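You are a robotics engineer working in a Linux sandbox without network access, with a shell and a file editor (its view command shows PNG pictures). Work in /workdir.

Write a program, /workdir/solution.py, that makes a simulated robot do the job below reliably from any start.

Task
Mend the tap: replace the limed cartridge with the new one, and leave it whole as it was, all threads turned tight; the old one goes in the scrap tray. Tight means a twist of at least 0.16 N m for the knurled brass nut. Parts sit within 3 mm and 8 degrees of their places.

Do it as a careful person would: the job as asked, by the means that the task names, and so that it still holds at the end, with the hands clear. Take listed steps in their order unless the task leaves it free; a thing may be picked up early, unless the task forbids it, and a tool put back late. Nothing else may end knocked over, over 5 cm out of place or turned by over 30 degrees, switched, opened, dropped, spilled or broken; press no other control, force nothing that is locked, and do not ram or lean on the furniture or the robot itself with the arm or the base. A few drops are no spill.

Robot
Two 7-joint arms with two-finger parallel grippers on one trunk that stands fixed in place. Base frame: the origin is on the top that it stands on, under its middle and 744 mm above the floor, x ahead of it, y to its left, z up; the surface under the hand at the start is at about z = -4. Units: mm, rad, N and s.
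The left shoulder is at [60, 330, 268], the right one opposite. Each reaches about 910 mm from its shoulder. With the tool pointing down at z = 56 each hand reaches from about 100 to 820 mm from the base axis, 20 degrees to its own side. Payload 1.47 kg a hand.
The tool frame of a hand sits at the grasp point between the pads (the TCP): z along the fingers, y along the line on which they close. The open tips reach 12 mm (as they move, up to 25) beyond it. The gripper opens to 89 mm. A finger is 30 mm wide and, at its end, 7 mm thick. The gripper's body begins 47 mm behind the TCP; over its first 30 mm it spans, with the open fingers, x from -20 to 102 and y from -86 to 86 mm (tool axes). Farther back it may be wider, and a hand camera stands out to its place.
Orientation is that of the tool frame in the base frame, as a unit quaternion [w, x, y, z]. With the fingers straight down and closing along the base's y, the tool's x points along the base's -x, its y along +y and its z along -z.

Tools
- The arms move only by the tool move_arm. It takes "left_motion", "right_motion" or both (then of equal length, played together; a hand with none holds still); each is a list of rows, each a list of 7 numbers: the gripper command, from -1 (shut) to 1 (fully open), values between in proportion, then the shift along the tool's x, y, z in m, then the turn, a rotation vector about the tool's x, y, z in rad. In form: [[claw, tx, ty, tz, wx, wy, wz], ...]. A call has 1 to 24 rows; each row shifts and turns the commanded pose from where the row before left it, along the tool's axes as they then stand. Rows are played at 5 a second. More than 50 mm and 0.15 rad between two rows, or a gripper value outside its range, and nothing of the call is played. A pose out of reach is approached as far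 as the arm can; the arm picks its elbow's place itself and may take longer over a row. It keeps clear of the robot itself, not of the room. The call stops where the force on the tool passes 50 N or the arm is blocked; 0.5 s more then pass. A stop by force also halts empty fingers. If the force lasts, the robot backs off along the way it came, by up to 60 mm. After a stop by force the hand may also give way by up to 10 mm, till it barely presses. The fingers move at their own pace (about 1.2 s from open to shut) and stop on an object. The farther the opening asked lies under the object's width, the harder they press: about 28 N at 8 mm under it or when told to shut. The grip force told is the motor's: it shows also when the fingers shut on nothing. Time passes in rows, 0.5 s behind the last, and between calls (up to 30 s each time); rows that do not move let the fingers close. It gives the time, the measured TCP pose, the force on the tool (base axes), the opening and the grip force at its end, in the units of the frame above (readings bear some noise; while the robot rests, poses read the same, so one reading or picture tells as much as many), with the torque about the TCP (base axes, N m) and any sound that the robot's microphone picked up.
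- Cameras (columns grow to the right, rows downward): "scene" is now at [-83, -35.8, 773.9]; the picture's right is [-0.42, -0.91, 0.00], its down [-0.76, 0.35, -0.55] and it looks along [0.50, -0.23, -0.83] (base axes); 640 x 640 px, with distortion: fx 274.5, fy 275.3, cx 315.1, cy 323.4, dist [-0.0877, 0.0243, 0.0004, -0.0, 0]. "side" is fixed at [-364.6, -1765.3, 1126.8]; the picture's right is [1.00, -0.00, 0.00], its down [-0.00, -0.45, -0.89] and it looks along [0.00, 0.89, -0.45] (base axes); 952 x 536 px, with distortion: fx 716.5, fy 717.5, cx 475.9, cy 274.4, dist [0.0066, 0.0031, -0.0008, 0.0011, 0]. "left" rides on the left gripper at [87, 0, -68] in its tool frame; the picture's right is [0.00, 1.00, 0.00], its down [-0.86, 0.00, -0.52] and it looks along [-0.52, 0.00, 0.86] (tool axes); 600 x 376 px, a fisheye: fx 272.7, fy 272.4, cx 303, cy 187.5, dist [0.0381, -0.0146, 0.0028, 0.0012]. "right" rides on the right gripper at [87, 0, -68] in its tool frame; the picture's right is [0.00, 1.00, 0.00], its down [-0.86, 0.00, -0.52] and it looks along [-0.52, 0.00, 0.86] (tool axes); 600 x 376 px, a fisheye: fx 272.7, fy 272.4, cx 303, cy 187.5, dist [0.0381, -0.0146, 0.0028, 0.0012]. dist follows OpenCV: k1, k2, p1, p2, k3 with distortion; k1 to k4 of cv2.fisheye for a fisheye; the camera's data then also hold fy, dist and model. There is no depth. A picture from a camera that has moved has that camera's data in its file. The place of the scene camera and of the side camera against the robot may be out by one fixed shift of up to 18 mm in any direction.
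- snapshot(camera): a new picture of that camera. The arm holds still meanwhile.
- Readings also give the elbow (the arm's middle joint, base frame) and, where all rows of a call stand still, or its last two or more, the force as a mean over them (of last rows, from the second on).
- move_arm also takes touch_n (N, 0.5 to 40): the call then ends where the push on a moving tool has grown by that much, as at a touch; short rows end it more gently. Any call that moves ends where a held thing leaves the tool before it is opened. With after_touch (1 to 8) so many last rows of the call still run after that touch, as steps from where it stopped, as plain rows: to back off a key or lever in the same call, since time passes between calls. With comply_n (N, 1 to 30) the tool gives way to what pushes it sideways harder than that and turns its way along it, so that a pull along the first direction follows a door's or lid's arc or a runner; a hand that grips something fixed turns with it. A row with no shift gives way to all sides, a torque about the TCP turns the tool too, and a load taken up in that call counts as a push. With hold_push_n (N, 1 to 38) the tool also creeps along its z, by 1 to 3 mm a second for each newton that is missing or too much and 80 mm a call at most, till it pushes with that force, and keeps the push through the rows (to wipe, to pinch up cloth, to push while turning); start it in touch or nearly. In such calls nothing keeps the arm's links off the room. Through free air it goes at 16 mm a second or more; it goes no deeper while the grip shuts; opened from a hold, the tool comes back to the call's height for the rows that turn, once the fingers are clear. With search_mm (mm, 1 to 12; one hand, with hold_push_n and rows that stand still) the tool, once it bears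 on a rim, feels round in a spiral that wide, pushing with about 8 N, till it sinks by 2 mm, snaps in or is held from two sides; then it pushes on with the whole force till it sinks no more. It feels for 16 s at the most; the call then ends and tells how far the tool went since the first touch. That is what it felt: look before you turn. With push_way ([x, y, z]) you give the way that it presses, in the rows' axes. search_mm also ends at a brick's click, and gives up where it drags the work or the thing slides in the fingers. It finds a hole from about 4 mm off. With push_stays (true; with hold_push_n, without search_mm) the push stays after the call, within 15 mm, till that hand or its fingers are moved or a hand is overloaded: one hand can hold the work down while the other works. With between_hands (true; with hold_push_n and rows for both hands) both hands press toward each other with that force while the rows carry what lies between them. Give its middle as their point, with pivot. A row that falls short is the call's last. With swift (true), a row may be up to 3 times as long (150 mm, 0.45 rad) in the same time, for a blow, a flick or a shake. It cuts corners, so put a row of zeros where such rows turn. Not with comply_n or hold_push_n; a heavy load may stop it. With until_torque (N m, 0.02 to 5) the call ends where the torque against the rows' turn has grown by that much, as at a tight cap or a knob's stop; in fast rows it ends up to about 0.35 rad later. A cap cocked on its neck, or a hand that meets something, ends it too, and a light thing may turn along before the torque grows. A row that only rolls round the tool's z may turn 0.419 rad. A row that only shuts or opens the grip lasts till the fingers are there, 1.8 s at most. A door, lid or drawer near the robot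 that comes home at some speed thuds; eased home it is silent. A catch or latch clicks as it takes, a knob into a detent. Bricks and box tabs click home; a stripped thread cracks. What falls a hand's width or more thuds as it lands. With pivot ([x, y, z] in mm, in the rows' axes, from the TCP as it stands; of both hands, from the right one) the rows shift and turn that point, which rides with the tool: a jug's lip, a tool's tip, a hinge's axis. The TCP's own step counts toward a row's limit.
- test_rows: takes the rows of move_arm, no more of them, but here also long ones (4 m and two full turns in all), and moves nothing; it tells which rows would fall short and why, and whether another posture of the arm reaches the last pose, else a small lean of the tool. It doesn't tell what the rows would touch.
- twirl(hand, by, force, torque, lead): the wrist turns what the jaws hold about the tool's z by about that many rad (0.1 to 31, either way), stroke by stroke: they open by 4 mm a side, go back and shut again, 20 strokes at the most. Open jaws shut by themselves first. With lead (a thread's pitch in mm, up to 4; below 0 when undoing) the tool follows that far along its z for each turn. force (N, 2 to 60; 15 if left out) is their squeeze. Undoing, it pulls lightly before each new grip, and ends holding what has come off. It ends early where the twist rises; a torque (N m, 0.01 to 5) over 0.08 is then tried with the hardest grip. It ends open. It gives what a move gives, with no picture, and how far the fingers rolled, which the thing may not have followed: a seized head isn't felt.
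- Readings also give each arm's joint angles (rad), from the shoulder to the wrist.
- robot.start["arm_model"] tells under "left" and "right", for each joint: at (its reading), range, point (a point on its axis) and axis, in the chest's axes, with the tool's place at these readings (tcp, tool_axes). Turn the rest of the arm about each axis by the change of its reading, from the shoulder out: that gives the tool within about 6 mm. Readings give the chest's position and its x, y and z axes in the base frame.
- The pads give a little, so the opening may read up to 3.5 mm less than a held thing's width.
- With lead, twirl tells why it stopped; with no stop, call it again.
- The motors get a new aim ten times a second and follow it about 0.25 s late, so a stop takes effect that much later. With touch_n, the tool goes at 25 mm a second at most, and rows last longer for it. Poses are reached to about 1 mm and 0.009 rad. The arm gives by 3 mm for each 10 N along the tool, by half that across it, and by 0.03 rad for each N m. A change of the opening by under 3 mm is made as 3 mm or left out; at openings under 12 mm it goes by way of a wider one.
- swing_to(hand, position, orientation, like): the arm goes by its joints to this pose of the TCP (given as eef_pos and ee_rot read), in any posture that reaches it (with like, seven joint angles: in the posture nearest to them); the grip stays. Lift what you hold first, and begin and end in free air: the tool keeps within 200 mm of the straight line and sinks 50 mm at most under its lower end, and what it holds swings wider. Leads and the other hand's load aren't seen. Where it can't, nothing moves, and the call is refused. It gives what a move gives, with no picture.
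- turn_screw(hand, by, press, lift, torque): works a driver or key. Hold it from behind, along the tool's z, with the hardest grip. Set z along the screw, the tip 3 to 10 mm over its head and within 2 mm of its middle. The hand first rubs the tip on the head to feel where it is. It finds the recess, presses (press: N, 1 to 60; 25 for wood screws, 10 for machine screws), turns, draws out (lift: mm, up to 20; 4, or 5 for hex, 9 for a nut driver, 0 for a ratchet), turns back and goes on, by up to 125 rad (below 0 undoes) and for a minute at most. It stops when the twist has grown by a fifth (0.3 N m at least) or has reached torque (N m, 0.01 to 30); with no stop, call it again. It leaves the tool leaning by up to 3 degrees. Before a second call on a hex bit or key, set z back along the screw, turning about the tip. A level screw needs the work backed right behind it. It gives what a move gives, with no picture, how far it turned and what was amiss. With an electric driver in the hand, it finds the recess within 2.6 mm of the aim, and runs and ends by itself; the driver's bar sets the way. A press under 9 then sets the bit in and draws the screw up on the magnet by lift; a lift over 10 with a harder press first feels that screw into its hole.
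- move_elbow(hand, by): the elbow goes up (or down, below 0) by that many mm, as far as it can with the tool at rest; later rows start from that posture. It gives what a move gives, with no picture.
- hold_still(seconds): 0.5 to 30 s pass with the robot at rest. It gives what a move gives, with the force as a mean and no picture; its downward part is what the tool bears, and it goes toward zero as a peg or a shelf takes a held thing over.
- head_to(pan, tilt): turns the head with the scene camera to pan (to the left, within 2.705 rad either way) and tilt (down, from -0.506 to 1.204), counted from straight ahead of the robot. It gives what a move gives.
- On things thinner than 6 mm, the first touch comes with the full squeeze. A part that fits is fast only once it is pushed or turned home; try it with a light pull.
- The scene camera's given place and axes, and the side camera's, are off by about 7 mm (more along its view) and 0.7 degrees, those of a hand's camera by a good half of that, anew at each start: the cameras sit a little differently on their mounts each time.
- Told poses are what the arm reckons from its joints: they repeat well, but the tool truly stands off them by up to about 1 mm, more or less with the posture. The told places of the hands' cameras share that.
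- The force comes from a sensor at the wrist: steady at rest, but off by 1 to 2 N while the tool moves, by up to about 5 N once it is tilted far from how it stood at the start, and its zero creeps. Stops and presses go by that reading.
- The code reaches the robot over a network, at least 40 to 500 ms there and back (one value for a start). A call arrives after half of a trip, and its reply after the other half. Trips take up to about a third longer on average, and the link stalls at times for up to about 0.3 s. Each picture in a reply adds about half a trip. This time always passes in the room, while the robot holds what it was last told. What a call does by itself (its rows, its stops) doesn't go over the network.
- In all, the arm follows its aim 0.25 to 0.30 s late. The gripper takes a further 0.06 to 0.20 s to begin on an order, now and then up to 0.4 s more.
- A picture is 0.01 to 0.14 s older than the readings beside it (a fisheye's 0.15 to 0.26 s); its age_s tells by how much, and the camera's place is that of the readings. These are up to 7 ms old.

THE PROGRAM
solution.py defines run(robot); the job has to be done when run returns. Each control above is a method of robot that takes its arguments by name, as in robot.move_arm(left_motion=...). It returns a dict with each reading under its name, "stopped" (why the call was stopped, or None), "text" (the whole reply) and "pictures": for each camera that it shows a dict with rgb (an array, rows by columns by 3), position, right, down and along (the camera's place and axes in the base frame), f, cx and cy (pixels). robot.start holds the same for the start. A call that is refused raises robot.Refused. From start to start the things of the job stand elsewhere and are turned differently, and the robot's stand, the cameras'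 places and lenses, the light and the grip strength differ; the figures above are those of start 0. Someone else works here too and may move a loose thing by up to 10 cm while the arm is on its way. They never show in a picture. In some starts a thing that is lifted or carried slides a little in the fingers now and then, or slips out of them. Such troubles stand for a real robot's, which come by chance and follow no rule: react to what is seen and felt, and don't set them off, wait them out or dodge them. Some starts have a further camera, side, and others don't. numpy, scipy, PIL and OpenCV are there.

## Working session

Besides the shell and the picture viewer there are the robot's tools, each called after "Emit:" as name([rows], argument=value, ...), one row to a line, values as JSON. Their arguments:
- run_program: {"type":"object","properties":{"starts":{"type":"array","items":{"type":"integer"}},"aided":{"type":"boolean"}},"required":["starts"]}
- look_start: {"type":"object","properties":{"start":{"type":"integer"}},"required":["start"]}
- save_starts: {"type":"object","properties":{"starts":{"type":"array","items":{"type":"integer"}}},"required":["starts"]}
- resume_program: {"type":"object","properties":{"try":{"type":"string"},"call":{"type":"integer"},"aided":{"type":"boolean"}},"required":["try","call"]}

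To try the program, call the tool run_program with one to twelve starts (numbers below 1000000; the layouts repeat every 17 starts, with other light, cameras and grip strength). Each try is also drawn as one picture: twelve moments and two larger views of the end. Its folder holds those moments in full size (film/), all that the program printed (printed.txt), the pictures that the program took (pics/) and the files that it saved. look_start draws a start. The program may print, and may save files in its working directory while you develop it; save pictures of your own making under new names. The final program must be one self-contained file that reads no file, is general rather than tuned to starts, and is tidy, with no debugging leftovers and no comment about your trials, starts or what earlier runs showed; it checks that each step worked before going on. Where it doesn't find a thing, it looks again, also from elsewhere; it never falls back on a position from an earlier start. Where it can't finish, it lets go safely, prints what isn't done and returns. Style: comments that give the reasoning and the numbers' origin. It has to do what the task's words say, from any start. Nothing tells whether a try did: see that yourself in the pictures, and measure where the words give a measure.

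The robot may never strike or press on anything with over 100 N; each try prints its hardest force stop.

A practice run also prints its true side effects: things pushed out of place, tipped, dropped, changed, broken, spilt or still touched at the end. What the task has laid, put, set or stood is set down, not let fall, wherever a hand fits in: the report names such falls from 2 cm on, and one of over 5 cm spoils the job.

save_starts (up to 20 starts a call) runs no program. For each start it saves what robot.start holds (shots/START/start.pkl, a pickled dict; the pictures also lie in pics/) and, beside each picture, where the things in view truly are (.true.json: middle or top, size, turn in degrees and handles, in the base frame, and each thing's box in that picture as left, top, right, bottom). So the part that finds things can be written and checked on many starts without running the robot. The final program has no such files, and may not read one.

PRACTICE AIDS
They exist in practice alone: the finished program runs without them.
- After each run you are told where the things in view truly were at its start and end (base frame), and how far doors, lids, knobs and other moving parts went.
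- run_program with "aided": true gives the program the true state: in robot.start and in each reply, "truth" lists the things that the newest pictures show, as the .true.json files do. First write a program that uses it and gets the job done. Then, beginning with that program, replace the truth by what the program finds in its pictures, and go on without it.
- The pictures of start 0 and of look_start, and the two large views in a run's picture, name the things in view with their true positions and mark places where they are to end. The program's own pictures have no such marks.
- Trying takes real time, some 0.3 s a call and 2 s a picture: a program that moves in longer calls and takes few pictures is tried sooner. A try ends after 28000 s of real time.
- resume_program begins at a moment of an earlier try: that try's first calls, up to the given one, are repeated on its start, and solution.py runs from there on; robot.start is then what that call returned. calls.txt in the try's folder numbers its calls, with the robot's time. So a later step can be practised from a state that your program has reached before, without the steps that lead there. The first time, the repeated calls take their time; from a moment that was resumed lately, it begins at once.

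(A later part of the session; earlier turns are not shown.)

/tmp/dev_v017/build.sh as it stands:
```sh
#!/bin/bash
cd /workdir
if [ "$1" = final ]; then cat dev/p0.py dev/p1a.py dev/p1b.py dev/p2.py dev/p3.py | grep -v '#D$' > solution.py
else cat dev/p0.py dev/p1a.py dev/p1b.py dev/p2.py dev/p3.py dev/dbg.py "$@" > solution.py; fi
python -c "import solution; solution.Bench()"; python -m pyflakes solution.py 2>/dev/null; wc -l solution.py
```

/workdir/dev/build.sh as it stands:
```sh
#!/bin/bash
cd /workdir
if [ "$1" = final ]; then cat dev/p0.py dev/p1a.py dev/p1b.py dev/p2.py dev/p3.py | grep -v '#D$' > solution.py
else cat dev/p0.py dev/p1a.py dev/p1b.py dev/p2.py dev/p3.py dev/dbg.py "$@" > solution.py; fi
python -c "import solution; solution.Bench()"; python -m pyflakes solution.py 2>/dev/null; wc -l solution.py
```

Emit:
run_program(starts=[212,213,214,215,216,31417,58203,77160,90412,123457,480091,734562])

```text
start 212: the program ran to its end; ended at 432 s after 139 calls; force stops 0; side effects: none; picture: runs/039_start212/film.png
truly, at the start (base frame, mm): new cartridge middle [390.0, -303.0, 45.0], turned -137.0 degrees; chrome tap cover middle [268.0, -191.0, 98.0], turned -91.0 degrees; black tap lever middle [239.0, -191.0, 138.0], turned -91.0 degrees; scrap tray top [216.0, -355.0, 9.0], turned -91.0 degrees; tap leaflet middle [572.0, -84.0, 126.0], turned -92.0 degrees; basin tap body middle [244.0, -191.0, 47.0], turned -91.0 degrees; tap work board middle [278.0, -191.0, 6.0], turned -91.0 degrees; scrap tray middle [216.0, -355.0, 18.0], turned -91.0 degrees
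truly, at the end (base frame, mm): new cartridge middle [390.0, -303.0, 45.0], turned -137.0 degrees; knurled brass nut middle [268.0, -191.0, 96.0], turned -91.0 degrees; chrome tap cover middle [268.0, -191.0, 98.0], turned -91.0 degrees; black tap lever middle [296.0, -94.0, 14.0], turned -97.0 degrees; limed cartridge middle [268.0, -191.0, 105.0], turned -91.0 degrees; scrap tray top [216.0, -355.0, 9.0], turned -91.0 degrees; water jug middle [172.0, 630.0, 166.0], turned -71.0 degrees; steamer tank lid middle [384.0, 707.0, 208.0], turned to -0.0 degrees (shut 0.0, open 115.0); basin tap body middle [244.0, -191.0, 47.0], turned -91.0 degrees; facial steamer middle [403.0, 707.0, 222.0], turned -91.0 degrees; tap work board middle [278.0, -191.0, 6.0], turned -91.0 degrees; steamer switch middle [326.0, 716.0, 124.0], turned to -0.0 degrees (shut 0.0, open 16.0); facial steamer plug middle [585.0, 654.0, 208.0], turned -91.0 degrees; facial steamer cord middle [522.0, 652.0, 113.0]; tap leaflet middle [572.0, -84.0, 126.0], turned -92.0 degrees
truly, parts that move: steamer tank lid turns from 0 (shut) to 115 (open) degrees: -0 at the start, -0 to -0 on the way, -0 at the end; steamer switch turns from 0 (shut) to 16 (open) degrees: -0 at the start, -0 to -0 on the way, -0 at the end
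Trying again: the lever slipped in the fingers.
Trying again: the hand can't get at the lever.
Trying again: the hand can't get at the lever.
Trying again: the hand can't get at the lever.
Trying again: the hand can't get at the lever.
Trying again: the hand can't get at the lever.
Stopped: the hand can't get at the lever.
Not done: take off the lever, take off the cover, take off the nut, take off the ring, take out the limed cartridge, put on the new cartridge, put on the ring, put on the nut, put on the cover, put on the lever, see that the limed cartridge is in the tray

start 213: the program ran to its end; ended at 786 s after 466 calls; force stops 0; side effects: none; picture: runs/039_start213/film.png
truly, at the start (base frame, mm): new cartridge middle [425.0, 31.0, 50.0], turned -111.0 degrees; chrome tap cover middle [425.0, 193.0, 103.0], turned -147.0 degrees; black tap lever middle [409.0, 218.0, 143.0], turned -147.0 degrees; scrap tray top [288.0, 171.0, 15.0], turned 114.0 degrees; tap leaflet middle [534.0, -88.0, 132.0], turned -149.0 degrees; basin tap body middle [411.0, 214.0, 53.0], turned -147.0 degrees; scrap tray middle [288.0, 171.0, 24.0], turned 114.0 degrees; tap work board middle [430.0, 185.0, 12.0], turned -147.0 degrees
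truly, at the end (base frame, mm): new cartridge middle [425.0, 193.0, 110.0], turned 144.0 degrees; chrome tap cover middle [425.0, 193.0, 103.0], turned -79.0 degrees; black tap lever middle [409.0, 218.0, 143.0], turned -149.0 degrees; limed cartridge middle [297.0, 167.0, 54.0], turned 86.0 degrees; scrap tray top [288.0, 171.0, 15.0], turned 114.0 degrees; scrap tray middle [288.0, 171.0, 24.0], turned 114.0 degrees; basin tap body middle [411.0, 214.0, 53.0], turned -147.0 degrees; tap work board middle [431.0, 185.0, 12.0], turned -147.0 degrees; tap leaflet middle [534.0, -88.0, 132.0], turned -149.0 degrees
Trying again: the new cartridge sits 15.8 mm off its place.
The tap is mended and whole, and the limed cartridge is in the scrap tray.

start 214: the program ran to its end; ended at 716 s after 393 calls; force stops 0; side effects: none; picture: runs/039_start214/film.png
truly, at the start (base frame, mm): new cartridge middle [421.0, -51.0, 43.0], turned 17.0 degrees; chrome tap cover middle [332.0, -87.0, 96.0], turned -86.0 degrees; black tap lever middle [303.0, -89.0, 136.0], turned -86.0 degrees; scrap tray top [359.0, -248.0, 8.0], turned -88.0 degrees; basin tap body middle [308.0, -88.0, 46.0], turned -86.0 degrees; scrap tray middle [359.0, -248.0, 16.0], turned -88.0 degrees; tap work board middle [342.0, -86.0, 5.0], turned -86.0 degrees; tap leaflet middle [631.0, -145.0, 124.0], turned -83.0 degrees
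truly, at the end (base frame, mm): new cartridge middle [333.0, -87.0, 103.0], turned -45.0 degrees; chrome tap cover middle [333.0, -87.0, 96.0], turned -96.0 degrees; black tap lever middle [303.0, -89.0, 136.0], turned -86.0 degrees; limed cartridge middle [357.0, -248.0, 47.0], turned 133.0 degrees; scrap tray top [359.0, -248.0, 8.0], turned -88.0 degrees; scrap tray middle [359.0, -248.0, 16.0], turned -88.0 degrees; basin tap body middle [308.0, -88.0, 46.0], turned -87.0 degrees; tap work board middle [342.0, -86.0, 5.0], turned -86.0 degrees; tap leaflet middle [631.0, -145.0, 124.0], turned -83.0 degrees; water jug middle [170.0, 724.0, 164.0], turned -66.0 degrees; steamer tank lid middle [375.0, 818.0, 206.0], turned to -0.0 degrees (shut 0.0, open 115.0)
truly, parts that move: steamer tank lid turns from 0 (shut) to 115 (open) degrees: -0 at the start, -0 to -0 on the way, -0 at the end
The tap is mended and whole, and the limed cartridge is in the scrap tray.

start 215: the program ran to its end; ended at 885 s after 470 calls; force stops 0; side effects: none; picture: runs/039_start215/film.png
truly, at the start (base frame, mm): new cartridge middle [474.0, -352.0, 43.0], turned -160.0 degrees; chrome tap cover middle [358.0, -177.0, 96.0], turned -82.0 degrees; black tap lever middle [328.0, -180.0, 136.0], turned -82.0 degrees; scrap tray top [330.0, -347.0, 8.0], turned -82.0 degrees; basin tap body middle [333.0, -180.0, 46.0], turned -82.0 degrees; tap leaflet middle [635.0, -69.0, 125.0], turned -87.0 degrees; tap work board middle [367.0, -175.0, 5.0], turned -82.0 degrees; scrap tray middle [330.0, -347.0, 17.0], turned -82.0 degrees; red t-shirt middle [398.0, -797.0, 24.0], its own corners (two of the hem, then the upper outer ends) [[320.0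, -812.0, -7.0], [390.0, -794.0, -7.0], [460.0, -888.0, -7.0], [333.0, -728.0, -7.0]], the middle of its top edge [484.0, -808.0, -3.0], 21% lying open
truly, at the end (base frame, mm): new cartridge middle [358.0, -176.0, 103.0], turned -158.0 degrees; chrome tap cover middle [358.0, -177.0, 96.0], turned -138.0 degrees; black tap lever middle [328.0, -178.0, 136.0], turned -87.0 degrees; limed cartridge middle [338.0, -350.0, 47.0], turned 104.0 degrees; scrap tray top [330.0, -347.0, 8.0], turned -82.0 degrees; basin tap body middle [333.0, -180.0, 46.0], turned -83.0 degrees; steamer tank lid middle [339.0, 729.0, 207.0], turned to -0.0 degrees (shut 0.0, open 115.0); facial steamer middle [358.0, 731.0, 221.0], turned -82.0 degrees; tap work board middle [368.0, -175.0, 5.0], turned -82.0 degrees; facial steamer plug middle [545.0, 706.0, 207.0], turned -82.0 degrees; facial steamer cord middle [483.0, 696.0, 112.0]; tap leaflet middle [635.0, -69.0, 125.0], turned -87.0 degrees
truly, parts that move: steamer tank lid turns from 0 (shut) to 115 (open) degrees: -0 at the start, -0 to -0 on the way, -0 at the end; steamer switch turns from 0 (shut) to 16 (open) degrees: -0 at the start, -0 to -0 on the way, -0 at the end
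Trying again: the nut is not where it was.
Trying again: the lever does not point as it did.
Trying again: the hand can't get at the lever.
Trying again: the hand can't get at the lever.
Trying again: the hand can't get at the lever.
Trying again: the hand can't get at the lever.
Trying again: the hand can't get at the lever.
Stopped: the hand can't get at the lever.
Not done: put on the lever, see that the limed cartridge is in the tray

start 216: the program ran to its end; ended at 659 s after 376 calls; force stops 0; side effects: none; picture: runs/039_start216/film.png
truly, at the start (base frame, mm): new cartridge middle [403.0, 42.0, 51.0], turned 37.0 degrees; chrome tap cover middle [374.0, 194.0, 104.0], turned -143.0 degrees; black tap lever middle [357.0, 218.0, 144.0], turned -143.0 degrees; scrap tray top [212.0, 136.0, 16.0], turned -143.0 degrees; tap leaflet middle [533.0, -40.0, 132.0], turned -140.0 degrees; basin tap body middle [359.0, 214.0, 54.0], turned -143.0 degrees; tap work board middle [380.0, 186.0, 13.0], turned -143.0 degrees; scrap tray middle [212.0, 136.0, 24.0], turned -143.0 degrees
truly, at the end (base frame, mm): new cartridge middle [374.0, 194.0, 111.0], turned -12.0 degrees; chrome tap cover middle [374.0, 194.0, 104.0], turned -176.0 degrees; black tap lever middle [357.0, 218.0, 144.0], turned -144.0 degrees; limed cartridge middle [216.0, 130.0, 55.0], turned 73.0 degrees; scrap tray top [212.0, 136.0, 16.0], turned -143.0 degrees; scrap tray middle [212.0, 136.0, 24.0], turned -143.0 degrees; basin tap body middle [359.0, 214.0, 54.0], turned -143.0 degrees; tap work board middle [380.0, 186.0, 13.0], turned -143.0 degrees; tap leaflet middle [533.0, -40.0, 132.0], turned -140.0 degrees
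The tap is mended and whole, and the limed cartridge is in the scrap tray.

start 31417: the program ran to its end; ended at 729 s after 397 calls; force stops 0; side effects: none; picture: runs/039_start31417/film.png
truly, at the start (base frame, mm): new cartridge middle [391.0, -274.0, 49.0], turned -57.0 degrees; chrome tap cover middle [249.0, -154.0, 102.0], turned -80.0 degrees; black tap lever middle [220.0, -159.0, 142.0], turned -80.0 degrees; scrap tray top [283.0, -296.0, 14.0], turned -89.0 degrees; basin tap body middle [225.0, -158.0, 52.0], turned -80.0 degrees; scrap tray middle [283.0, -296.0, 23.0], turned -89.0 degrees; tap leaflet middle [542.0, -179.0, 131.0], turned -74.0 degrees; tap work board middle [259.0, -152.0, 11.0], turned -80.0 degrees
truly, at the end (base frame, mm): new cartridge middle [249.0, -154.0, 109.0], turned 43.0 degrees; chrome tap cover middle [249.0, -154.0, 102.0], turned -33.0 degrees; black tap lever middle [220.0, -160.0, 142.0], turned -78.0 degrees; limed cartridge middle [286.0, -294.0, 53.0], turned 133.0 degrees; scrap tray top [283.0, -296.0, 14.0], turned -89.0 degrees; scrap tray middle [283.0, -296.0, 23.0], turned -89.0 degrees; basin tap body middle [225.0, -159.0, 52.0], turned -80.0 degrees; tap work board middle [259.0, -152.0, 11.0], turned -80.0 degrees; tap leaflet middle [542.0, -179.0, 131.0], turned -74.0 degrees; steamer tank lid middle [186.0, 749.0, 213.0], turned to -0.0 degrees (shut 0.0, open 115.0); facial steamer cord middle [331.0, 723.0, 118.0]; facial steamer middle [204.0, 753.0, 227.0], turned -80.0 degrees; water jug middle [-8.0, 632.0, 171.0], turned -60.0 degrees
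truly, parts that move: steamer tank lid turns from 0 (shut) to 115 (open) degrees: -0 at the start, -0 to -0 on the way, -0 at the end
The tap is mended and whole, and the limed cartridge is in the scrap tray.

start 58203: the program ran to its end; ended at 1270 s after 690 calls; force stops 0; side effects: none; picture: runs/039_start58203/film.png
truly, at the start (base frame, mm): new cartridge middle [430.0, -216.0, 43.0], turned 82.0 degrees; chrome tap cover middle [303.0, -129.0, 96.0], turned -98.0 degrees; black tap lever middle [273.0, -124.0, 136.0], turned -98.0 degrees; scrap tray top [229.0, -285.0, 8.0], turned -98.0 degrees; basin tap body middle [278.0, -125.0, 46.0], turned -98.0 degrees; tap leaflet middle [581.0, -182.0, 125.0], turned -95.0 degrees; tap work board middle [313.0, -130.0, 5.0], turned -98.0 degrees
truly, at the end (base frame, mm): new cartridge middle [302.0, -129.0, 103.0], turned 39.0 degrees; chrome tap cover middle [302.0, -129.0, 96.0], turned -110.0 degrees; black tap lever middle [273.0, -124.0, 136.0], turned -100.0 degrees; limed cartridge middle [216.0, -286.0, 47.0], turned 126.0 degrees; scrap tray top [230.0, -284.0, 8.0], turned -98.0 degrees; scrap tray middle [230.0, -284.0, 16.0], turned -98.0 degrees; basin tap body middle [278.0, -125.0, 46.0], turned -98.0 degrees; tap work board middle [313.0, -130.0, 5.0], turned -98.0 degrees; water jug middle [312.0, 699.0, 164.0], turned -78.0 degrees; tap leaflet middle [581.0, -182.0, 125.0], turned -95.0 degrees; steamer tank lid middle [532.0, 748.0, 207.0], turned to -0.0 degrees (shut 0.0, open 115.0); facial steamer middle [551.0, 745.0, 221.0], turned -98.0 degrees
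truly, parts that move: steamer tank lid turns from 0 (shut) to 115 (open) degrees: -0 at the start, -0 to -0 on the way, -0 at the end
Trying again: the lever does not point as it did.
Trying again: the lever does not point as it did.
Trying again: the lever slipped in the fingers.
Trying again: the lever does not point as it did.
The tap is mended and whole, and the limed cartridge is in the scrap tray.

start 77160: the program ran to its end; ended at 717 s after 380 calls; force stops 0; side effects: none; picture: runs/039_start77160/film.png
truly, at the start (base frame, mm): new cartridge middle [368.0, 18.0, 49.0], turned 176.0 degrees; chrome tap cover middle [377.0, 167.0, 102.0], turned -137.0 degrees; black tap lever middle [357.0, 189.0, 142.0], turned -137.0 degrees; scrap tray top [251.0, 66.0, 14.0], turned -10.0 degrees; basin tap body middle [361.0, 186.0, 52.0], turned -137.0 degrees; tap leaflet middle [553.0, -47.0, 130.0], turned -140.0 degrees; tap work board middle [384.0, 160.0, 11.0], turned -137.0 degrees; scrap tray middle [251.0, 66.0, 22.0], turned -10.0 degrees
truly, at the end (base frame, mm): new cartridge middle [377.0, 167.0, 109.0], turned 128.0 degrees; chrome tap cover middle [377.0, 167.0, 102.0], turned 167.0 degrees; black tap lever middle [358.0, 189.0, 142.0], turned -138.0 degrees; limed cartridge middle [251.0, 65.0, 53.0], turned 82.0 degrees; scrap tray top [251.0, 66.0, 14.0], turned -10.0 degrees; scrap tray middle [251.0, 66.0, 22.0], turned -10.0 degrees; basin tap body middle [361.0, 186.0, 52.0], turned -138.0 degrees; tap work board middle [384.0, 160.0, 11.0], turned -137.0 degrees; tap leaflet middle [553.0, -47.0, 130.0], turned -140.0 degrees
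The tap is mended and whole, and the limed cartridge is in the scrap tray.

start 90412: the program ran to its end; ended at 690 s after 384 calls; force stops 0; side effects: none; picture: runs/039_start90412/film.png
truly, at the start (base frame, mm): new cartridge middle [418.0, 70.0, 49.0], turned -25.0 degrees; chrome tap cover middle [367.0, 163.0, 102.0], turned -149.0 degrees; black tap lever middle [352.0, 188.0, 143.0], turned -149.0 degrees; scrap tray top [198.0, 79.0, 14.0], turned -177.0 degrees; tap leaflet middle [538.0, -74.0, 131.0], turned -144.0 degrees; basin tap body middle [354.0, 184.0, 52.0], turned -149.0 degrees; tap work board middle [372.0, 154.0, 11.0], turned -149.0 degrees; scrap tray middle [198.0, 79.0, 23.0], turned -177.0 degrees
truly, at the end (base frame, mm): new cartridge middle [367.0, 163.0, 110.0], turned -78.0 degrees; chrome tap cover middle [367.0, 163.0, 102.0], turned 180.0 degrees; black tap lever middle [351.0, 188.0, 143.0], turned -148.0 degrees; limed cartridge middle [203.0, 71.0, 53.0], turned 64.0 degrees; scrap tray top [198.0, 79.0, 14.0], turned -177.0 degrees; scrap tray middle [198.0, 79.0, 23.0], turned -177.0 degrees; basin tap body middle [354.0, 184.0, 52.0], turned -149.0 degrees; tap work board middle [372.0, 154.0, 11.0], turned -149.0 degrees; tap leaflet middle [538.0, -74.0, 131.0], turned -144.0 degrees
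Trying again: the nut is not where it was.
The tap is mended and whole, and the limed cartridge is in the scrap tray.

start 123457: the program ran to its end; ended at 636 s after 386 calls; force stops 0; side effects: none; picture: runs/039_start123457/film.png
truly, at the start (base frame, mm): new cartridge middle [348.0, -151.0, 45.0], turned 81.0 degrees; chrome tap cover middle [427.0, -63.0, 98.0], turned 170.0 degrees; black tap lever middle [432.0, -34.0, 138.0], turned 170.0 degrees; scrap tray top [273.0, 15.0, 10.0], turned 170.0 degrees; tap leaflet middle [429.0, -343.0, 126.0], turned 173.0 degrees; basin tap body middle [431.0, -39.0, 48.0], turned 170.0 degrees; scrap tray middle [273.0, 15.0, 18.0], turned 170.0 degrees; tap work board middle [425.0, -73.0, 7.0], turned 170.0 degrees
truly, at the end (base frame, mm): new cartridge middle [426.0, -63.0, 105.0], turned 57.0 degrees; chrome tap cover middle [426.0, -63.0, 98.0], turned 156.0 degrees; black tap lever middle [430.0, -34.0, 138.0], turned 173.0 degrees; limed cartridge middle [272.0, 14.0, 49.0], turned 78.0 degrees; scrap tray top [273.0, 15.0, 10.0], turned 170.0 degrees; scrap tray middle [273.0, 15.0, 18.0], turned 170.0 degrees; basin tap body middle [431.0, -39.0, 48.0], turned 170.0 degrees; tap work board middle [425.0, -73.0, 7.0], turned 170.0 degrees; tap leaflet middle [429.0, -343.0, 126.0], turned 173.0 degrees
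The tap is mended and whole, and the limed cartridge is in the scrap tray.

start 480091: the program ran to its end; ended at 693 s after 420 calls; force stops 0; side effects: none; picture: runs/039_start480091/film.png
truly, at the start (base frame, mm): new cartridge middle [404.0, -210.0, 49.0], turned -160.0 degrees; chrome tap cover middle [288.0, -34.0, 102.0], turned -82.0 degrees; black tap lever middle [259.0, -38.0, 142.0], turned -82.0 degrees; scrap tray top [260.0, -205.0, 14.0], turned -82.0 degrees; tap leaflet middle [565.0, 73.0, 131.0], turned -87.0 degrees; basin tap body middle [264.0, -38.0, 52.0], turned -82.0 degrees; tap work board middle [298.0, -33.0, 11.0], turned -82.0 degrees; scrap tray middle [260.0, -205.0, 23.0], turned -82.0 degrees
truly, at the end (base frame, mm): new cartridge middle [288.0, -35.0, 109.0], turned -156.0 degrees; chrome tap cover middle [288.0, -35.0, 102.0], turned -118.0 degrees; black tap lever middle [259.0, -40.0, 142.0], turned -80.0 degrees; limed cartridge middle [266.0, -199.0, 53.0], turned 143.0 degrees; scrap tray top [260.0, -204.0, 14.0], turned -82.0 degrees; scrap tray middle [260.0, -204.0, 23.0], turned -82.0 degrees; basin tap body middle [263.0, -38.0, 52.0], turned -82.0 degrees; tap work board middle [298.0, -33.0, 11.0], turned -82.0 degrees
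Trying again: the cover is not where it was.
The tap is mended and whole, and the limed cartridge is in the scrap tray.

start 734562: the program ran to its end; ended at 662 s after 389 calls; force stops 0; side effects: none; picture: runs/039_start734562/film.png
truly, at the start (base frame, mm): new cartridge middle [425.0, 31.0, 51.0], turned -111.0 degrees; chrome tap cover middle [425.0, 193.0, 104.0], turned -147.0 degrees; black tap lever middle [409.0, 217.0, 144.0], turned -147.0 degrees; scrap tray top [288.0, 171.0, 16.0], turned 114.0 degrees; tap leaflet middle [534.0, -89.0, 133.0], turned -149.0 degrees; basin tap body middle [411.0, 213.0, 54.0], turned -147.0 degrees; tap work board middle [430.0, 184.0, 13.0], turned -147.0 degrees; scrap tray middle [288.0, 171.0, 24.0], turned 114.0 degrees
truly, at the end (base frame, mm): new cartridge middle [425.0, 193.0, 111.0], turned -159.0 degrees; chrome tap cover middle [425.0, 193.0, 104.0], turned -79.0 degrees; black tap lever middle [410.0, 218.0, 144.0], turned -148.0 degrees; limed cartridge middle [297.0, 164.0, 55.0], turned 56.0 degrees; scrap tray top [289.0, 171.0, 16.0], turned 114.0 degrees; scrap tray middle [289.0, 171.0, 24.0], turned 114.0 degrees; basin tap body middle [412.0, 214.0, 54.0], turned -147.0 degrees; tap work board middle [431.0, 184.0, 13.0], turned -147.0 degrees; tap leaflet middle [534.0, -89.0, 133.0], turned -149.0 degrees
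The tap is mended and whole, and the limed cartridge is in the scrap tray.
```

```bash
cd /workdir && for s in 212 215 58203; do ls runs/039_start$s/pics | grep png | tr '\n' ' '; echo; done; cat dev/dbg.py; cat dev/mont.py; sed -n 25,80p runs/039_start212/calls.txt | tr '\n' ';'
```

```text
000_left.png 000_right.png 000_scene.png 000_side.png 001_scene.png 005_right.png 007_right.png 009_right.png 012_right.png 015_right.png 044_right.png 046_right.png 049_right.png 051_right.png 054_right.png 056_right.png 059_right.png 061_right.png 064_right.png 066_right.png 068_right.png 071_right.png 076_right.png 078_right.png 080_right.png 083_right.png 088_right.png 090_right.png 092_right.png 095_right.png 098_right.png 100_right.png 102_right.png 104_right.png 109_right.png 111_right.png 113_right.png 115_right.png 118_right.png 120_right.png 122_right.png 124_right.png 129_right.png 131_right.png 133_right.png 135_right.png 138_right.png 140_right.png 142_right.png 144_right.png 149_right.png 151_right.png 153_right.png 155_right.png 158_right.png 160_right.png 162_right.png 164_right.png 
000_left.png 000_right.png 000_scene.png 000_side.png 001_scene.png 005_right.png 007_right.png 009_right.png 012_right.png 014_right.png 035_right.png 063_right.png 125_right.png 146_right.png 182_right.png 193_right.png 196_right.png 198_right.png 244_right.png 248_right.png 284_right.png 286_right.png 292_right.png 294_right.png 296_right.png 299_right.png 302_right.png 304_right.png 366_right.png 368_right.png 400_right.png 405_right.png 432_right.png 436_right.png 438_right.png 440_right.png 442_right.png 444_right.png 446_right.png 449_right.png 451_right.png 453_right.png 455_right.png 457_right.png 459_right.png 464_right.png 466_right.png 468_right.png 470_right.png 474_right.png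 476_right.png 478_right.png 480_right.png 485_right.png 487_right.png 489_right.png 491_right.png 495_right.png 497_right.png 499_right.png 501_right.png 504_right.png 506_right.png 508_right.png 510_right.png 514_right.png 516_right.png 518_right.png 520_right.png 
000_left.png 000_right.png 000_scene.png 000_side.png 001_scene.png 005_right.png 007_right.png 009_right.png 012_right.png 014_right.png 034_right.png 064_right.png 133_right.png 153_right.png 189_right.png 203_right.png 206_right.png 208_right.png 251_right.png 254_right.png 283_right.png 286_right.png 355_right.png 359_right.png 398_right.png 402_right.png 458_right.png 462_right.png 465_right.png 467_right.png 469_right.png 499_right.png 503_right.png 505_right.png 507_right.png 509_right.png 525_right.png 527_right.png 529_right.png 531_right.png 534_right.png 536_right.png 538_right.png 540_right.png 554_right.png 563_right.png 565_right.png 567_right.png 569_right.png 586_right.png 597_right.png 599_right.png 601_right.png 603_right.png 619_right.png 629_right.png 631_right.png 633_right.png 636_right.png 649_right.png 660_right.png 662_right.png 664_right.png 666_right.png 669_right.png 674_right.png 704_right.png 708_right.png 710_right.png 712_right.png 714_right.png 745_right.png 747_right.png 

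# ======== development only
import pickle, time
NAMES={'lever':'lever','cover':'cover','nut':'brass nut','ring':'pressure ring','limed cartridge':'limed cartridge','new cartridge':'new cartridge','tray':'scrap tray','scrap tray':'scrap tray','body':'tap body'}
def T(o,name):
    for t in o.get('truth') or []:
        if NAMES[name] in t['name'] and 'centre' in t and 'goal' not in t['name']: return t
def say(s,t='',*parts):
    x=''; o=s.rig.reading
    for n in parts:
        n=getattr(n,'name',n); q=T(o,n)
        if q: x+=f" | {n} {q['centre']} y{q['yaw']} t{q['tilt']} in {(s.axes.T@(q['centre']-s.pos)).round(1).tolist()}"
    print(t,'t',o['time'],s.side[0],s.pos.tolist(),'yaw',round(np.degrees(yaw_of(s.axes))),'F',s.force.round(1).tolist(),'M',s.read('moment').tolist(),'w',s.opening,x,[l[:90] for l in o['text'].split('\n') if not l.startswith(('left','right','chest','head','time')) and 'as was asked' not in l])
Hand.say=say
_n=[0]; _last=[{}]
def seen(s,t,thing,merit,foot,axes):
    q=T(_last[0],thing.name); x=''
    if foot is None: return print(t,thing.name,'none')
    if q:
        c=foot+axes@[29.5*(thing.name=='lever'),0,thing.height/2]
        x=f"err {(c-q['centre']).round(1).tolist()} truetilt {q['tilt']}"+(f" dyaw {np.degrees(wrap(heading(axes[:,0])-np.radians(q['yaw']-90))):.1f}" if thing.name=='lever' else '')
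    print(t,thing.name,'pic',_n[0],f'merit {merit:.2f}',foot.round(1).tolist(),'tilt',round(np.degrees(np.arccos(np.clip(axes[2,2],-1,1)))),x)
Hand.seen=seen
if 'Job' in globals():
    _init=Job.__init__
    class Spy:
        def __init__(s,r,job): s.r,s.job=r,job
        def __getattr__(s,n): return getattr(s.r,n)
        def snapshot(s,camera):
            o=s.r.snapshot(camera=camera); _n[0]+=1; j=s.job; h=j.hand; B=j.bench
            old={t['name']:t for t in _last[0].get('truth') or [] if 'centre' in t}; old.update({t['name']:t for t in o.get('truth') or [] if 'centre' in t}); _last[0]={'truth':list(old.values())}
            pickle.dump({'pic':o['pictures'][camera],'truth':o.get('truth'),'p':h.pos,'R':h.axes,'w':h.opening,'side':h.side,'mount':j.mount,'tap':B.tap,'facing':B.facing,'things':[(t.at,t.axes) for t in B.things],'load':h.load and h.load_points()},open(f'{_n[0]:03d}.pkl','wb'))
            return o
    def init(s,robot): _init(s,Spy(robot,s)); globals()['JOB']=s
    Job.__init__=init
_play=Hand.play
def play(s,rows,**k):
    try: return _play(s,rows,**k)
    finally:
        if any(w in s.rig.reading['text'] for w in ('leant','heard','left the','slip')): s.say('  EVENT')
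Hand.play=play
_do=Rig.do
def do(s,control,**k):
    _do(s,control,**k); o=s.reading
    with open('joints.txt','a') as f: print(repr((control,o['time'],*[[list(map(float,o[f'{a}_{n}'])) for n in ('joint angles','elbow','eef_pos')] for a in ('left','right')])),file=f)
Rig.do=do
import sys,cv2,numpy as np
# usage: mont.py out cols scale [crop=x0,y0,x1,y1] files...
out,cols,sc=sys.argv[1],int(sys.argv[2]),float(sys.argv[3]); fs=sys.argv[4:]; crop=None; rot=True; gam=1
while '=' in fs[0]:
    k,v=fs[0].split('='); fs=fs[1:]
    if k=='crop': crop=list(map(int,v.split(',')))
    if k=='rot': rot=int(v)
    if k=='gam': gam=float(v)
ims=[]
for f in fs:
    i=cv2.imread(f)
    if crop: i=i[crop[1]:crop[3],crop[0]:crop[2]]
    if rot: i=i[::-1,::-1]
    if gam!=1: i=(255*(i/255.)**gam).astype(np.uint8)
    i=cv2.resize(i,None,fx=sc,fy=sc,interpolation=cv2.INTER_CUBIC if sc>1 else cv2.INTER_AREA)
    if ims and i.shape!=ims[0].shape: i=cv2.resize(i,ims[0].shape[1::-1])
    cv2.putText(i,'/'.join(f.replace('runs/','').replace('pics/','').split('/')[-2:])[:-4],(4,14),0,0.45,(0,255,255),1); ims.append(i)
while len(ims)%cols: ims.append(ims[0]*0)
cv2.imwrite(out,np.vstack([np.hstack(ims[r:r+cols]) for r in range(0,len(ims),cols)]))
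25 64.5 s move_arm;26 66.3 s move_arm;27 68.5 s hold_still;28 70.2 s move_arm;29 71.3 s move_arm;30 72.5 s move_arm;31 73.6 s move_arm;32 75.1 s move_arm;33 77.6 s move_arm;34 77.8 s snapshot;35 80.6 s move_arm;36 80.8 s snapshot;37 83.6 s move_arm;38 83.8 s snapshot;39 86.6 s move_arm;40 86.8 s snapshot;41 105.9 s move_arm;42 106.1 s snapshot;43 108.9 s move_arm;44 109.1 s snapshot;45 111.9 s move_arm;46 112.1 s snapshot;47 114.9 s move_arm;48 115.1 s snapshot;49 134.7 s move_arm;50 135.0 s snapshot;51 137.8 s move_arm;52 137.9 s snapshot;53 140.8 s move_arm;54 140.9 s snapshot;55 143.8 s move_arm;56 144.0 s snapshot;57 164.7 s hold_still;58 165.6 s move_arm;59 166.5 s move_arm;60 166.7 s snapshot;61 169.5 s move_arm;62 169.7 s snapshot;63 172.5 s move_arm;64 172.7 s snapshot;65 175.5 s move_arm;66 175.7 s snapshot;67 195.2 s hold_still;68 196.2 s move_arm;69 197.1 s move_arm;70 197.2 s snapshot;71 200.0 s move_arm;72 200.2 s snapshot;73 203.0 s move_arm;74 203.1 s snapshot;75 205.9 s move_arm;76 206.1 s snapshot;77 225.6 s move_arm;78 225.7 s snapshot;79 228.5 s move_arm;80 228.7 s snapshot;
```

```bash
cd /workdir && python dev/mont.py /tmp/m.png 2 1 runs/039_start212/pics/0{54,59}_right.png runs/039_start215/pics/{432,436,438,442}_right.png
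```

```text
(no output)
```

View /tmp/m.png

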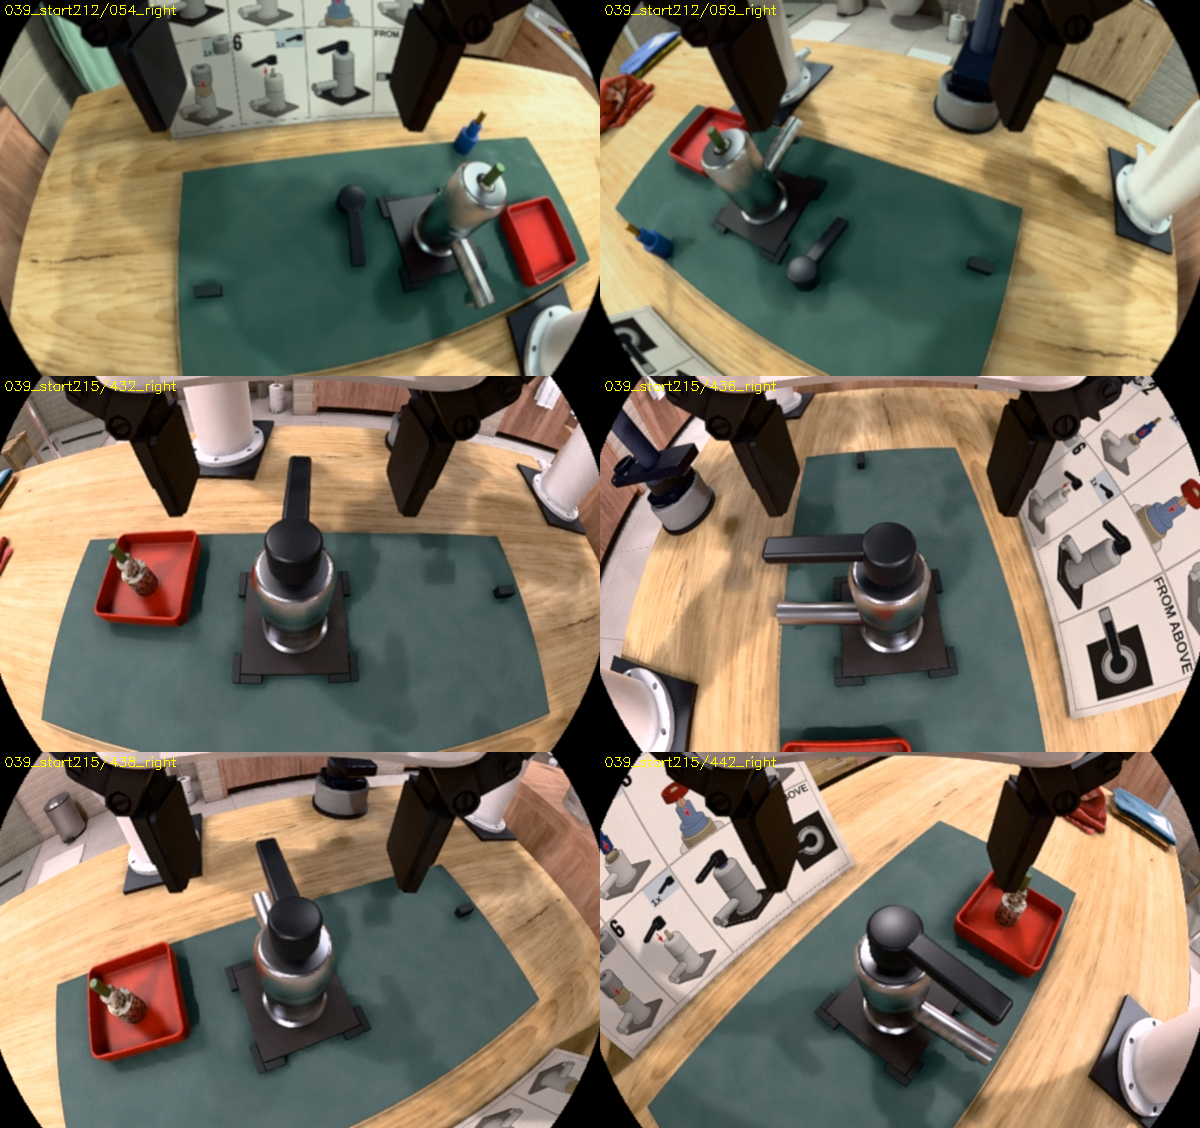

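```bash
cd /workdir && dev/build.sh
```

```text
1652 solution.py
```

Emit:
run_program(starts=[212,215,58203,213], aided=true)

```text
start 212: the program ran to its end; ended at 957 s after 477 calls; force stops 0; side effects: none; picture: runs/040_start212/film.png
truly, at the start (base frame, mm): new cartridge middle [390.0, -303.0, 45.0], turned -137.0 degrees; chrome tap cover middle [268.0, -191.0, 98.0], turned -91.0 degrees; black tap lever middle [239.0, -191.0, 138.0], turned -91.0 degrees; scrap tray top [216.0, -355.0, 9.0], turned -91.0 degrees; tap leaflet middle [572.0, -84.0, 126.0], turned -92.0 degrees; basin tap body middle [244.0, -191.0, 47.0], turned -91.0 degrees; tap work board middle [278.0, -191.0, 6.0], turned -91.0 degrees; scrap tray middle [216.0, -355.0, 18.0], turned -91.0 degrees
truly, at the end (base frame, mm): new cartridge middle [269.0, -191.0, 105.0], turned -168.0 degrees; chrome tap cover middle [269.0, -191.0, 98.0], turned -122.0 degrees; black tap lever middle [293.0, -74.0, 18.0], turned 16.0 degrees; limed cartridge middle [209.0, -354.0, 49.0], turned 115.0 degrees; scrap tray top [216.0, -355.0, 9.0], turned -91.0 degrees; basin tap body middle [244.0, -191.0, 47.0], turned -91.0 degrees; water jug middle [172.0, 630.0, 166.0], turned -71.0 degrees; tap work board middle [278.0, -191.0, 6.0], turned -91.0 degrees; steamer tank lid middle [384.0, 707.0, 208.0], turned to -0.0 degrees (shut 0.0, open 115.0); tap leaflet middle [572.0, -84.0, 126.0], turned -92.0 degrees; facial steamer middle [403.0, 707.0, 222.0], turned -91.0 degrees; steamer switch middle [326.0, 716.0, 124.0], turned to -0.0 degrees (shut 0.0, open 16.0); facial steamer plug middle [585.0, 654.0, 208.0], turned -91.0 degrees; facial steamer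 cord middle [522.0, 652.0, 113.0]; scrap tray middle [216.0, -355.0, 18.0], turned -91.0 degrees
truly, parts that move: steamer tank lid turns from 0 (shut) to 115 (open) degrees: -0 at the start, -0 to -0 on the way, -0 at the end; steamer switch turns from 0 (shut) to 16 (open) degrees: -0 at the start, -0 to -0 on the way, -0 at the end

start 215: the program ran to its end; ended at 653 s after 391 calls; force stops 0; side effects: none; picture: runs/040_start215/film.png
truly, at the start (base frame, mm): new cartridge middle [474.0, -352.0, 43.0], turned -160.0 degrees; chrome tap cover middle [358.0, -177.0, 96.0], turned -82.0 degrees; black tap lever middle [328.0, -180.0, 136.0], turned -82.0 degrees; scrap tray top [330.0, -347.0, 8.0], turned -82.0 degrees; basin tap body middle [333.0, -180.0, 46.0], turned -82.0 degrees; tap leaflet middle [635.0, -69.0, 125.0], turned -87.0 degrees; tap work board middle [367.0, -175.0, 5.0], turned -82.0 degrees; scrap tray middle [330.0, -347.0, 17.0], turned -82.0 degrees; red t-shirt middle [398.0, -797.0, 24.0], its own corners (two of the hem, then the upper outer ends) [[320.0, -812.0, -7.0], [390.0, -794.0, -7.0], [460.0, -888.0, -7.0], [333.0, -728.0, -7.0]], the middle of its top edge [484.0, -808.0, -3.0], 21% lying open
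truly, at the end (base frame, mm): new cartridge middle [358.0, -177.0, 103.0], turned -159.0 degrees; chrome tap cover middle [358.0, -177.0, 96.0], turned -140.0 degrees; black tap lever middle [328.0, -179.0, 136.0], turned -85.0 degrees; limed cartridge middle [338.0, -348.0, 47.0], turned 104.0 degrees; scrap tray top [330.0, -347.0, 8.0], turned -82.0 degrees; scrap tray middle [330.0, -347.0, 17.0], turned -82.0 degrees; basin tap body middle [333.0, -180.0, 46.0], turned -83.0 degrees; water jug middle [140.0, 622.0, 165.0], turned -62.0 degrees; steamer tank lid middle [339.0, 729.0, 207.0], turned to -0.0 degrees (shut 0.0, open 115.0); tap work board middle [368.0, -175.0, 5.0], turned -82.0 degrees; facial steamer middle [358.0, 731.0, 221.0], turned -82.0 degrees; facial steamer plug middle [545.0, 706.0, 207.0], turned -82.0 degrees; facial steamer cord middle [483.0, 696.0, 112.0]
truly, parts that move: steamer tank lid turns from 0 (shut) to 115 (open) degrees: -0 at the start, -0 to -0 on the way, -0 at the end; steamer switch turns from 0 (shut) to 16 (open) degrees: -0 at the start, -0 to -0 on the way, -0 at the end

start 58203: the program ran to its end; ended at 684 s after 398 calls; force stops 0; side effects: none; picture: runs/040_start58203/film.png
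truly, at the start (base frame, mm): new cartridge middle [430.0, -216.0, 43.0], turned 82.0 degrees; chrome tap cover middle [303.0, -129.0, 96.0], turned -98.0 degrees; black tap lever middle [273.0, -124.0, 136.0], turned -98.0 degrees; scrap tray top [229.0, -285.0, 8.0], turned -98.0 degrees; basin tap body middle [278.0, -125.0, 46.0], turned -98.0 degrees; tap leaflet middle [581.0, -182.0, 125.0], turned -95.0 degrees; tap work board middle [313.0, -130.0, 5.0], turned -98.0 degrees
truly, at the end (base frame, mm): new cartridge middle [303.0, -128.0, 103.0], turned 38.0 degrees; chrome tap cover middle [303.0, -129.0, 96.0], turned -114.0 degrees; black tap lever middle [273.0, -125.0, 136.0], turned -96.0 degrees; limed cartridge middle [219.0, -286.0, 47.0], turned 123.0 degrees; scrap tray top [230.0, -285.0, 8.0], turned -98.0 degrees; scrap tray middle [230.0, -285.0, 16.0], turned -98.0 degrees; basin tap body middle [278.0, -125.0, 46.0], turned -98.0 degrees; tap work board middle [313.0, -130.0, 5.0], turned -98.0 degrees; water jug middle [312.0, 699.0, 164.0], turned -78.0 degrees; tap leaflet middle [581.0, -182.0, 125.0], turned -95.0 degrees; steamer tank lid middle [532.0, 748.0, 207.0], turned to -0.0 degrees (shut 0.0, open 115.0); facial steamer middle [551.0, 745.0, 221.0], turned -98.0 degrees
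truly, parts that move: steamer tank lid turns from 0 (shut) to 115 (open) degrees: -0 at the start, -0 to -0 on the way, -0 at the end

start 213: the program ran to its end; ended at 774 s after 461 calls; force stops 0; side effects: none; picture: runs/040_start213/film.png
truly, at the start (base frame, mm): new cartridge middle [425.0, 31.0, 50.0], turned -111.0 degrees; chrome tap cover middle [425.0, 193.0, 103.0], turned -147.0 degrees; black tap lever middle [409.0, 218.0, 143.0], turned -147.0 degrees; scrap tray top [288.0, 171.0, 15.0], turned 114.0 degrees; tap leaflet middle [534.0, -88.0, 132.0], turned -149.0 degrees; basin tap body middle [411.0, 214.0, 53.0], turned -147.0 degrees; scrap tray middle [288.0, 171.0, 24.0], turned 114.0 degrees; tap work board middle [430.0, 185.0, 12.0], turned -147.0 degrees
truly, at the end (base frame, mm): new cartridge middle [425.0, 193.0, 110.0], turned 146.0 degrees; chrome tap cover middle [425.0, 193.0, 103.0], turned -79.0 degrees; black tap lever middle [410.0, 218.0, 143.0], turned -148.0 degrees; limed cartridge middle [298.0, 166.0, 54.0], turned 87.0 degrees; scrap tray top [289.0, 171.0, 15.0], turned 114.0 degrees; scrap tray middle [289.0, 171.0, 24.0], turned 114.0 degrees; basin tap body middle [412.0, 214.0, 53.0], turned -147.0 degrees; tap work board middle [431.0, 185.0, 12.0], turned -147.0 degrees; tap leaflet middle [534.0, -88.0, 132.0], turned -149.0 degrees
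```

```bash
cd /workdir && grep -E "lever|Stopped" runs/040_start212/printed.txt | sed -E 's/ F \[.*w ([0-9.]+)/ w \1/' | cut -c1-170 | head -50; cat runs/039_start212/pics/054_right.json; echo; ls dev; cat dev/ev.sh
```

```text
take t 60.0 r [267.9, -191.4, 153.0] yaw 179 w 32.0  | lever [239.0, -191.0, 138.0] y-91.0 t0 in [-29.0, 0.2, 14.8] []
POP t 60.9 r [267.8, -191.6, 161.8] yaw 179 w 32.0  | lever [239.0, -191.0, 146.0] y-91.0 t0 in [-28.9, -0.0, 15.6] | body [244.0, -191.0, 47.0] y-91.0 t0 in [-24.5, 0.1,
off t 62.9 r [268.4, -191.4, 200.1] yaw 179 w 32.0  | lever [239.0, -191.0, 185.0] y-91.0 t0 in [-29.5, 0.2, 14.9] | body [244.0, -191.0, 47.0] y-91.0 t0 in [-25.3, 0.4, 
Trying again: the lever slipped in the fingers.
RETRY t 67.6 r [286.5, -51.7, 121.9] yaw 174 w 4 (right hand): the held thing left the tool; the commanded pose is now the']
SIGHT lever pic 11 merit 0.34 [139.2, -281.9, 21.7] tilt 90 err [-170.4, -227.8, 4.5] truetilt 13 dyaw 19.8
SIGHT lever pic 15 merit 0.42 [309.9, -52.0, 9.4] tilt 13 err [-0.1, 0.5, 0.8] truetilt 13 dyaw -0.4
still lever pic 39 merit 0.32 [310.2, -51.3, 9.4] tilt 13 err [0.0, 1.0, 0.8] truetilt 13 dyaw 0.0
Trying again: the lever is not where it was.
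RETRY t 700.2 r [310.5, -52.6, 201.1] yaw 153 w 49.6  | lever [282.0, -38.0, 14.0] y-117.0 t13 in [-72.6, 0.3, 175.4] []
SIGHT lever pic 43 merit 0.55 [44.6, 19.1, 25.7] tilt 127 err [-252.0, 66.5, -15.2] truetilt 13 dyaw 19.8
SIGHT lever pic 47 merit 0.58 [-214.1, 236.4, -8.0] tilt 24 err [-515.2, 299.9, -19.2] truetilt 13 dyaw -33.0
Trying again: the hand can't get at the lever.
RETRY t 744.7 r [201.9, 10.2, 201.0] yaw 138 w 88.8  | lever [282.0, -38.0, 14.0] y-117.0 t13 in [91.2, -18.1, 187.2] []
SIGHT lever pic 51 merit 0.49 [-213.2, 265.9, -6.7] tilt 24 err [-516.7, 327.6, -21.0] truetilt 13 dyaw -20.9
Trying again: the hand can't get at the lever.
RETRY t 774.0 r [202.0, 10.2, 201.4] yaw -4 w 88.8  | lever [282.0, -38.0, 14.0] y-117.0 t13 in [-82.9, -42.0, 187.7] []
SIGHT lever pic 55 merit 0.59 [-202.3, 223.0, -2.4] tilt 25 err [-500.4, 288.3, -11.6] truetilt 13 dyaw -40.7
Trying again: the hand can't get at the lever.
RETRY t 805.3 r [202.3, 10.5, 201.5] yaw 139 w 88.8  | lever [282.0, -38.0, 14.0] y-117.0 t13 in [91.5, -16.3, 187.7] []
SIGHT lever pic 59 merit 0.48 [-204.1, 265.1, -5.4] tilt 23 err [-510.9, 323.4, -19.2] truetilt 13 dyaw -14.4
Trying again: the hand can't get at the lever.
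RETRY t 835.3 r [201.8, 9.8, 201.0] yaw -4 w 88.8  | lever [282.0, -38.0, 14.0] y-117.0 t13 in [-82.7, -43.0, 187.1] []
SIGHT lever pic 63 merit 0.58 [-194.8, 219.2, 1.4] tilt 24 err [-493.1, 284.4, -7.8] truetilt 13 dyaw -39.8
Trying again: the hand can't get at the lever.
RETRY t 863.7 r [202.1, 11.0, 200.8] yaw 139 w 88.8  | lever [282.0, -38.0, 14.0] y-117.0 t13 in [92.4, -15.9, 186.8] []
SIGHT lever pic 67 merit 0.41 [-182.7, 319.8, -2.6] tilt 13 err [-487.3, 335.8, -11.2] truetilt 13 dyaw 71.3
SIGHT lever pic 71 merit 0.39 [310.0, -51.9, 9.4] tilt 13 err [-0.0, 0.7, 0.8] truetilt 13 dyaw -0.4
still lever pic 72 merit 0.35 [311.5, -51.5, 9.4] tilt 13 err [1.3, 0.8, 0.8] truetilt 13 dyaw 0.1
still lever pic 73 merit 0.51 [311.0, -52.0, 9.4] tilt 13 err [0.9, 0.5, 0.8] truetilt 13 dyaw -0.2
take t 951.4 r [305.7, -48.4, 35.9] yaw 153 w 32.0  | lever [281.0, -38.0, 14.0] y-115.0 t13 in [-30.9, 2.1, 15.4] []
Stopped: the lever slipped in the fingers.
Not done: put on the lever, see that the limed cartridge is in the tray
{"position": [186.2, -6.1, 294.6], "right": [0.1717, 0.9852, -0.0018], "down": [0.8428, -0.1459, 0.5181], "along": [0.5101, -0.0906, -0.8553], "f": 272.7, "cx": 303.0, "cy": 187.5, "fy": 272.4, "dist": [0.0381, -0.0146, 0.0028, 0.0012], "model": "fisheye", "age_s": 0.212}
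a1.py
base.py
build.sh
cam.py
chain.sh
col.py
dbg.py
e1.py
e10.py
e2.py
e3.py
e4.py
e5.py
e6.py
e7.py
e8.py
e9.py
ed.py
ev.sh
final_a.py
final_b.py
inject.py
inject2.py
lay.pkl
lg.sh
lib.py
links.py
m0.py
mc.py
mc.sh
mkcal.py
mont.py
mp.py
old
p0.py
p1a.py
p1b.py
p2.py
p3.py
sights.py
slides.py
stands.py
stills.py
stub.py
sum.py
t1.py
t2.py
#!/bin/bash
# events of a try
grep -v '^$' /workdir/runs/$1/printed.txt | grep -E '^(INJECT|Trying|SIGHT|Stopped|Going|RETRY not|The tap|Trace)' | grep -v 'slipped in the' | sed -E 's/ \[[^]]*\] tilt/ tilt/; s/, /,/g; s/\.0([],])/\1/g; s/Trying again: //; s/ cartridge//; s/merit //; s/SIGHT/  s/' | cut -c1-130 | tail -n +3
```

```bash
cd /workdir && cat dev/sights.py dev/stills.py dev/col.py; nproc; ls runs/*/*.pkl | wc -l; ls runs/*/*.pkl | cut -d/ -f2 | cut -d_ -f1 | uniq -c | tr '\n' ' '
```

```text
import sys
exec(open('/workdir/dev/lib.py').read())
for f in sys.argv[4:]: exec(open(f).read())
K={'limed cartridge':'limed','new cartridge':'new','scrap tray':'tray'}; n=0; bad=0
for d0 in sorted(glob.glob(f'/workdir/runs/{sys.argv[1]}_start*'))[int(sys.argv[3])::2]:
    last=None
    for l in open(d0+'/printed.txt'):
        m=re.match(r'SIGHT (.*) pic (\d+) merit (\S+)',l)
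        if not m or int(m[2])<8 or not re.search(sys.argv[2],m[1]): continue
        a=int(m[2]); S=[load_state(f'{d0}/{i:03d}.pkl') for i in range(a-3,a+1)]; d,B,_=S[-1]; part=getattr(B,K.get(m[1],m[1]))
        t=next((T(s[0],m[1]) for s in S if T(s[0],m[1])),None)
        key=(m[1],t and t['centre'])
        if key==last: continue
        last=key
        B.bare=[mkview(ld(f'{d0}/{i:03d}.pkl'),d['mount']) for i in range(2,7)]; t0=time.time()
        mer,foot,ax=B.sighting([s[2] for s in S],part,d['p']); n+=1
        c=foot+ax@[29.5*(m[1]=='lever'),0,part.height/2]; tl=np.degrees(np.arccos(np.clip(ax[2,2],-1,1)))
        if not t or norm(c-t['centre'])>4 or abs(tl-t['tilt'])>8 or mer<0.47:
            bad+=1; print(d0[14:],a,m[1],f'{mer:.2f} (was {m[3]})',t and (c-t['centre']).round(),round(tl),t and t['tilt'],t and B.local(t['centre']).round(),f'{time.time()-t0:.0f}s',flush=True)
print(n,bad)
exec(open('/workdir/dev/lib.py').read())
KEY={'scrap tray':'tray','limed cartridge':'limed','new cartridge':'new'}
def stills(pat):
    for dd in sorted(glob.glob(f'/workdir/runs/{pat}')):
        for l in open(dd+'/printed.txt'):
            m=re.match(r'still (.*) pic (\d+) merit ([\d.]+)',l)
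            if m: yield dd,int(m.group(2)),KEY.get(m.group(1),m.group(1))
def matcol(B,v):
    px=v.project(B.place(np.array(list(product(range(-100,121,10),range(-280,281,10),[0]))))); return np.median(v.sample(px)[v.shows(px)],0)
exec(open('/workdir/dev/lib.py').read())
def bench_of(s):
    st=start_truth(s); b=[t for t in st['truth'] if t['name']=='tap work board' and 'centre' in t]
    if not b: return None
    b=b[0]; B=Bench(); B.facing=np.radians(b['yaw']+90); B.tap=np.array(b['centre'])-level(B.facing)*10; return B
STARTS=[s for s in range(97) if os.path.exists(f'/workdir/shots/{s}/start.pkl')]
2
4251
     15 002       6 003       8 004      10 005       7 006       1 007      12 008       1 009       6 010      80 011      88 012      24 013     491 015     245 016     161 017      12 018     171 020     535 021     148 026     589 027     816 028     450 031      52 033     167 037     156 040 
```

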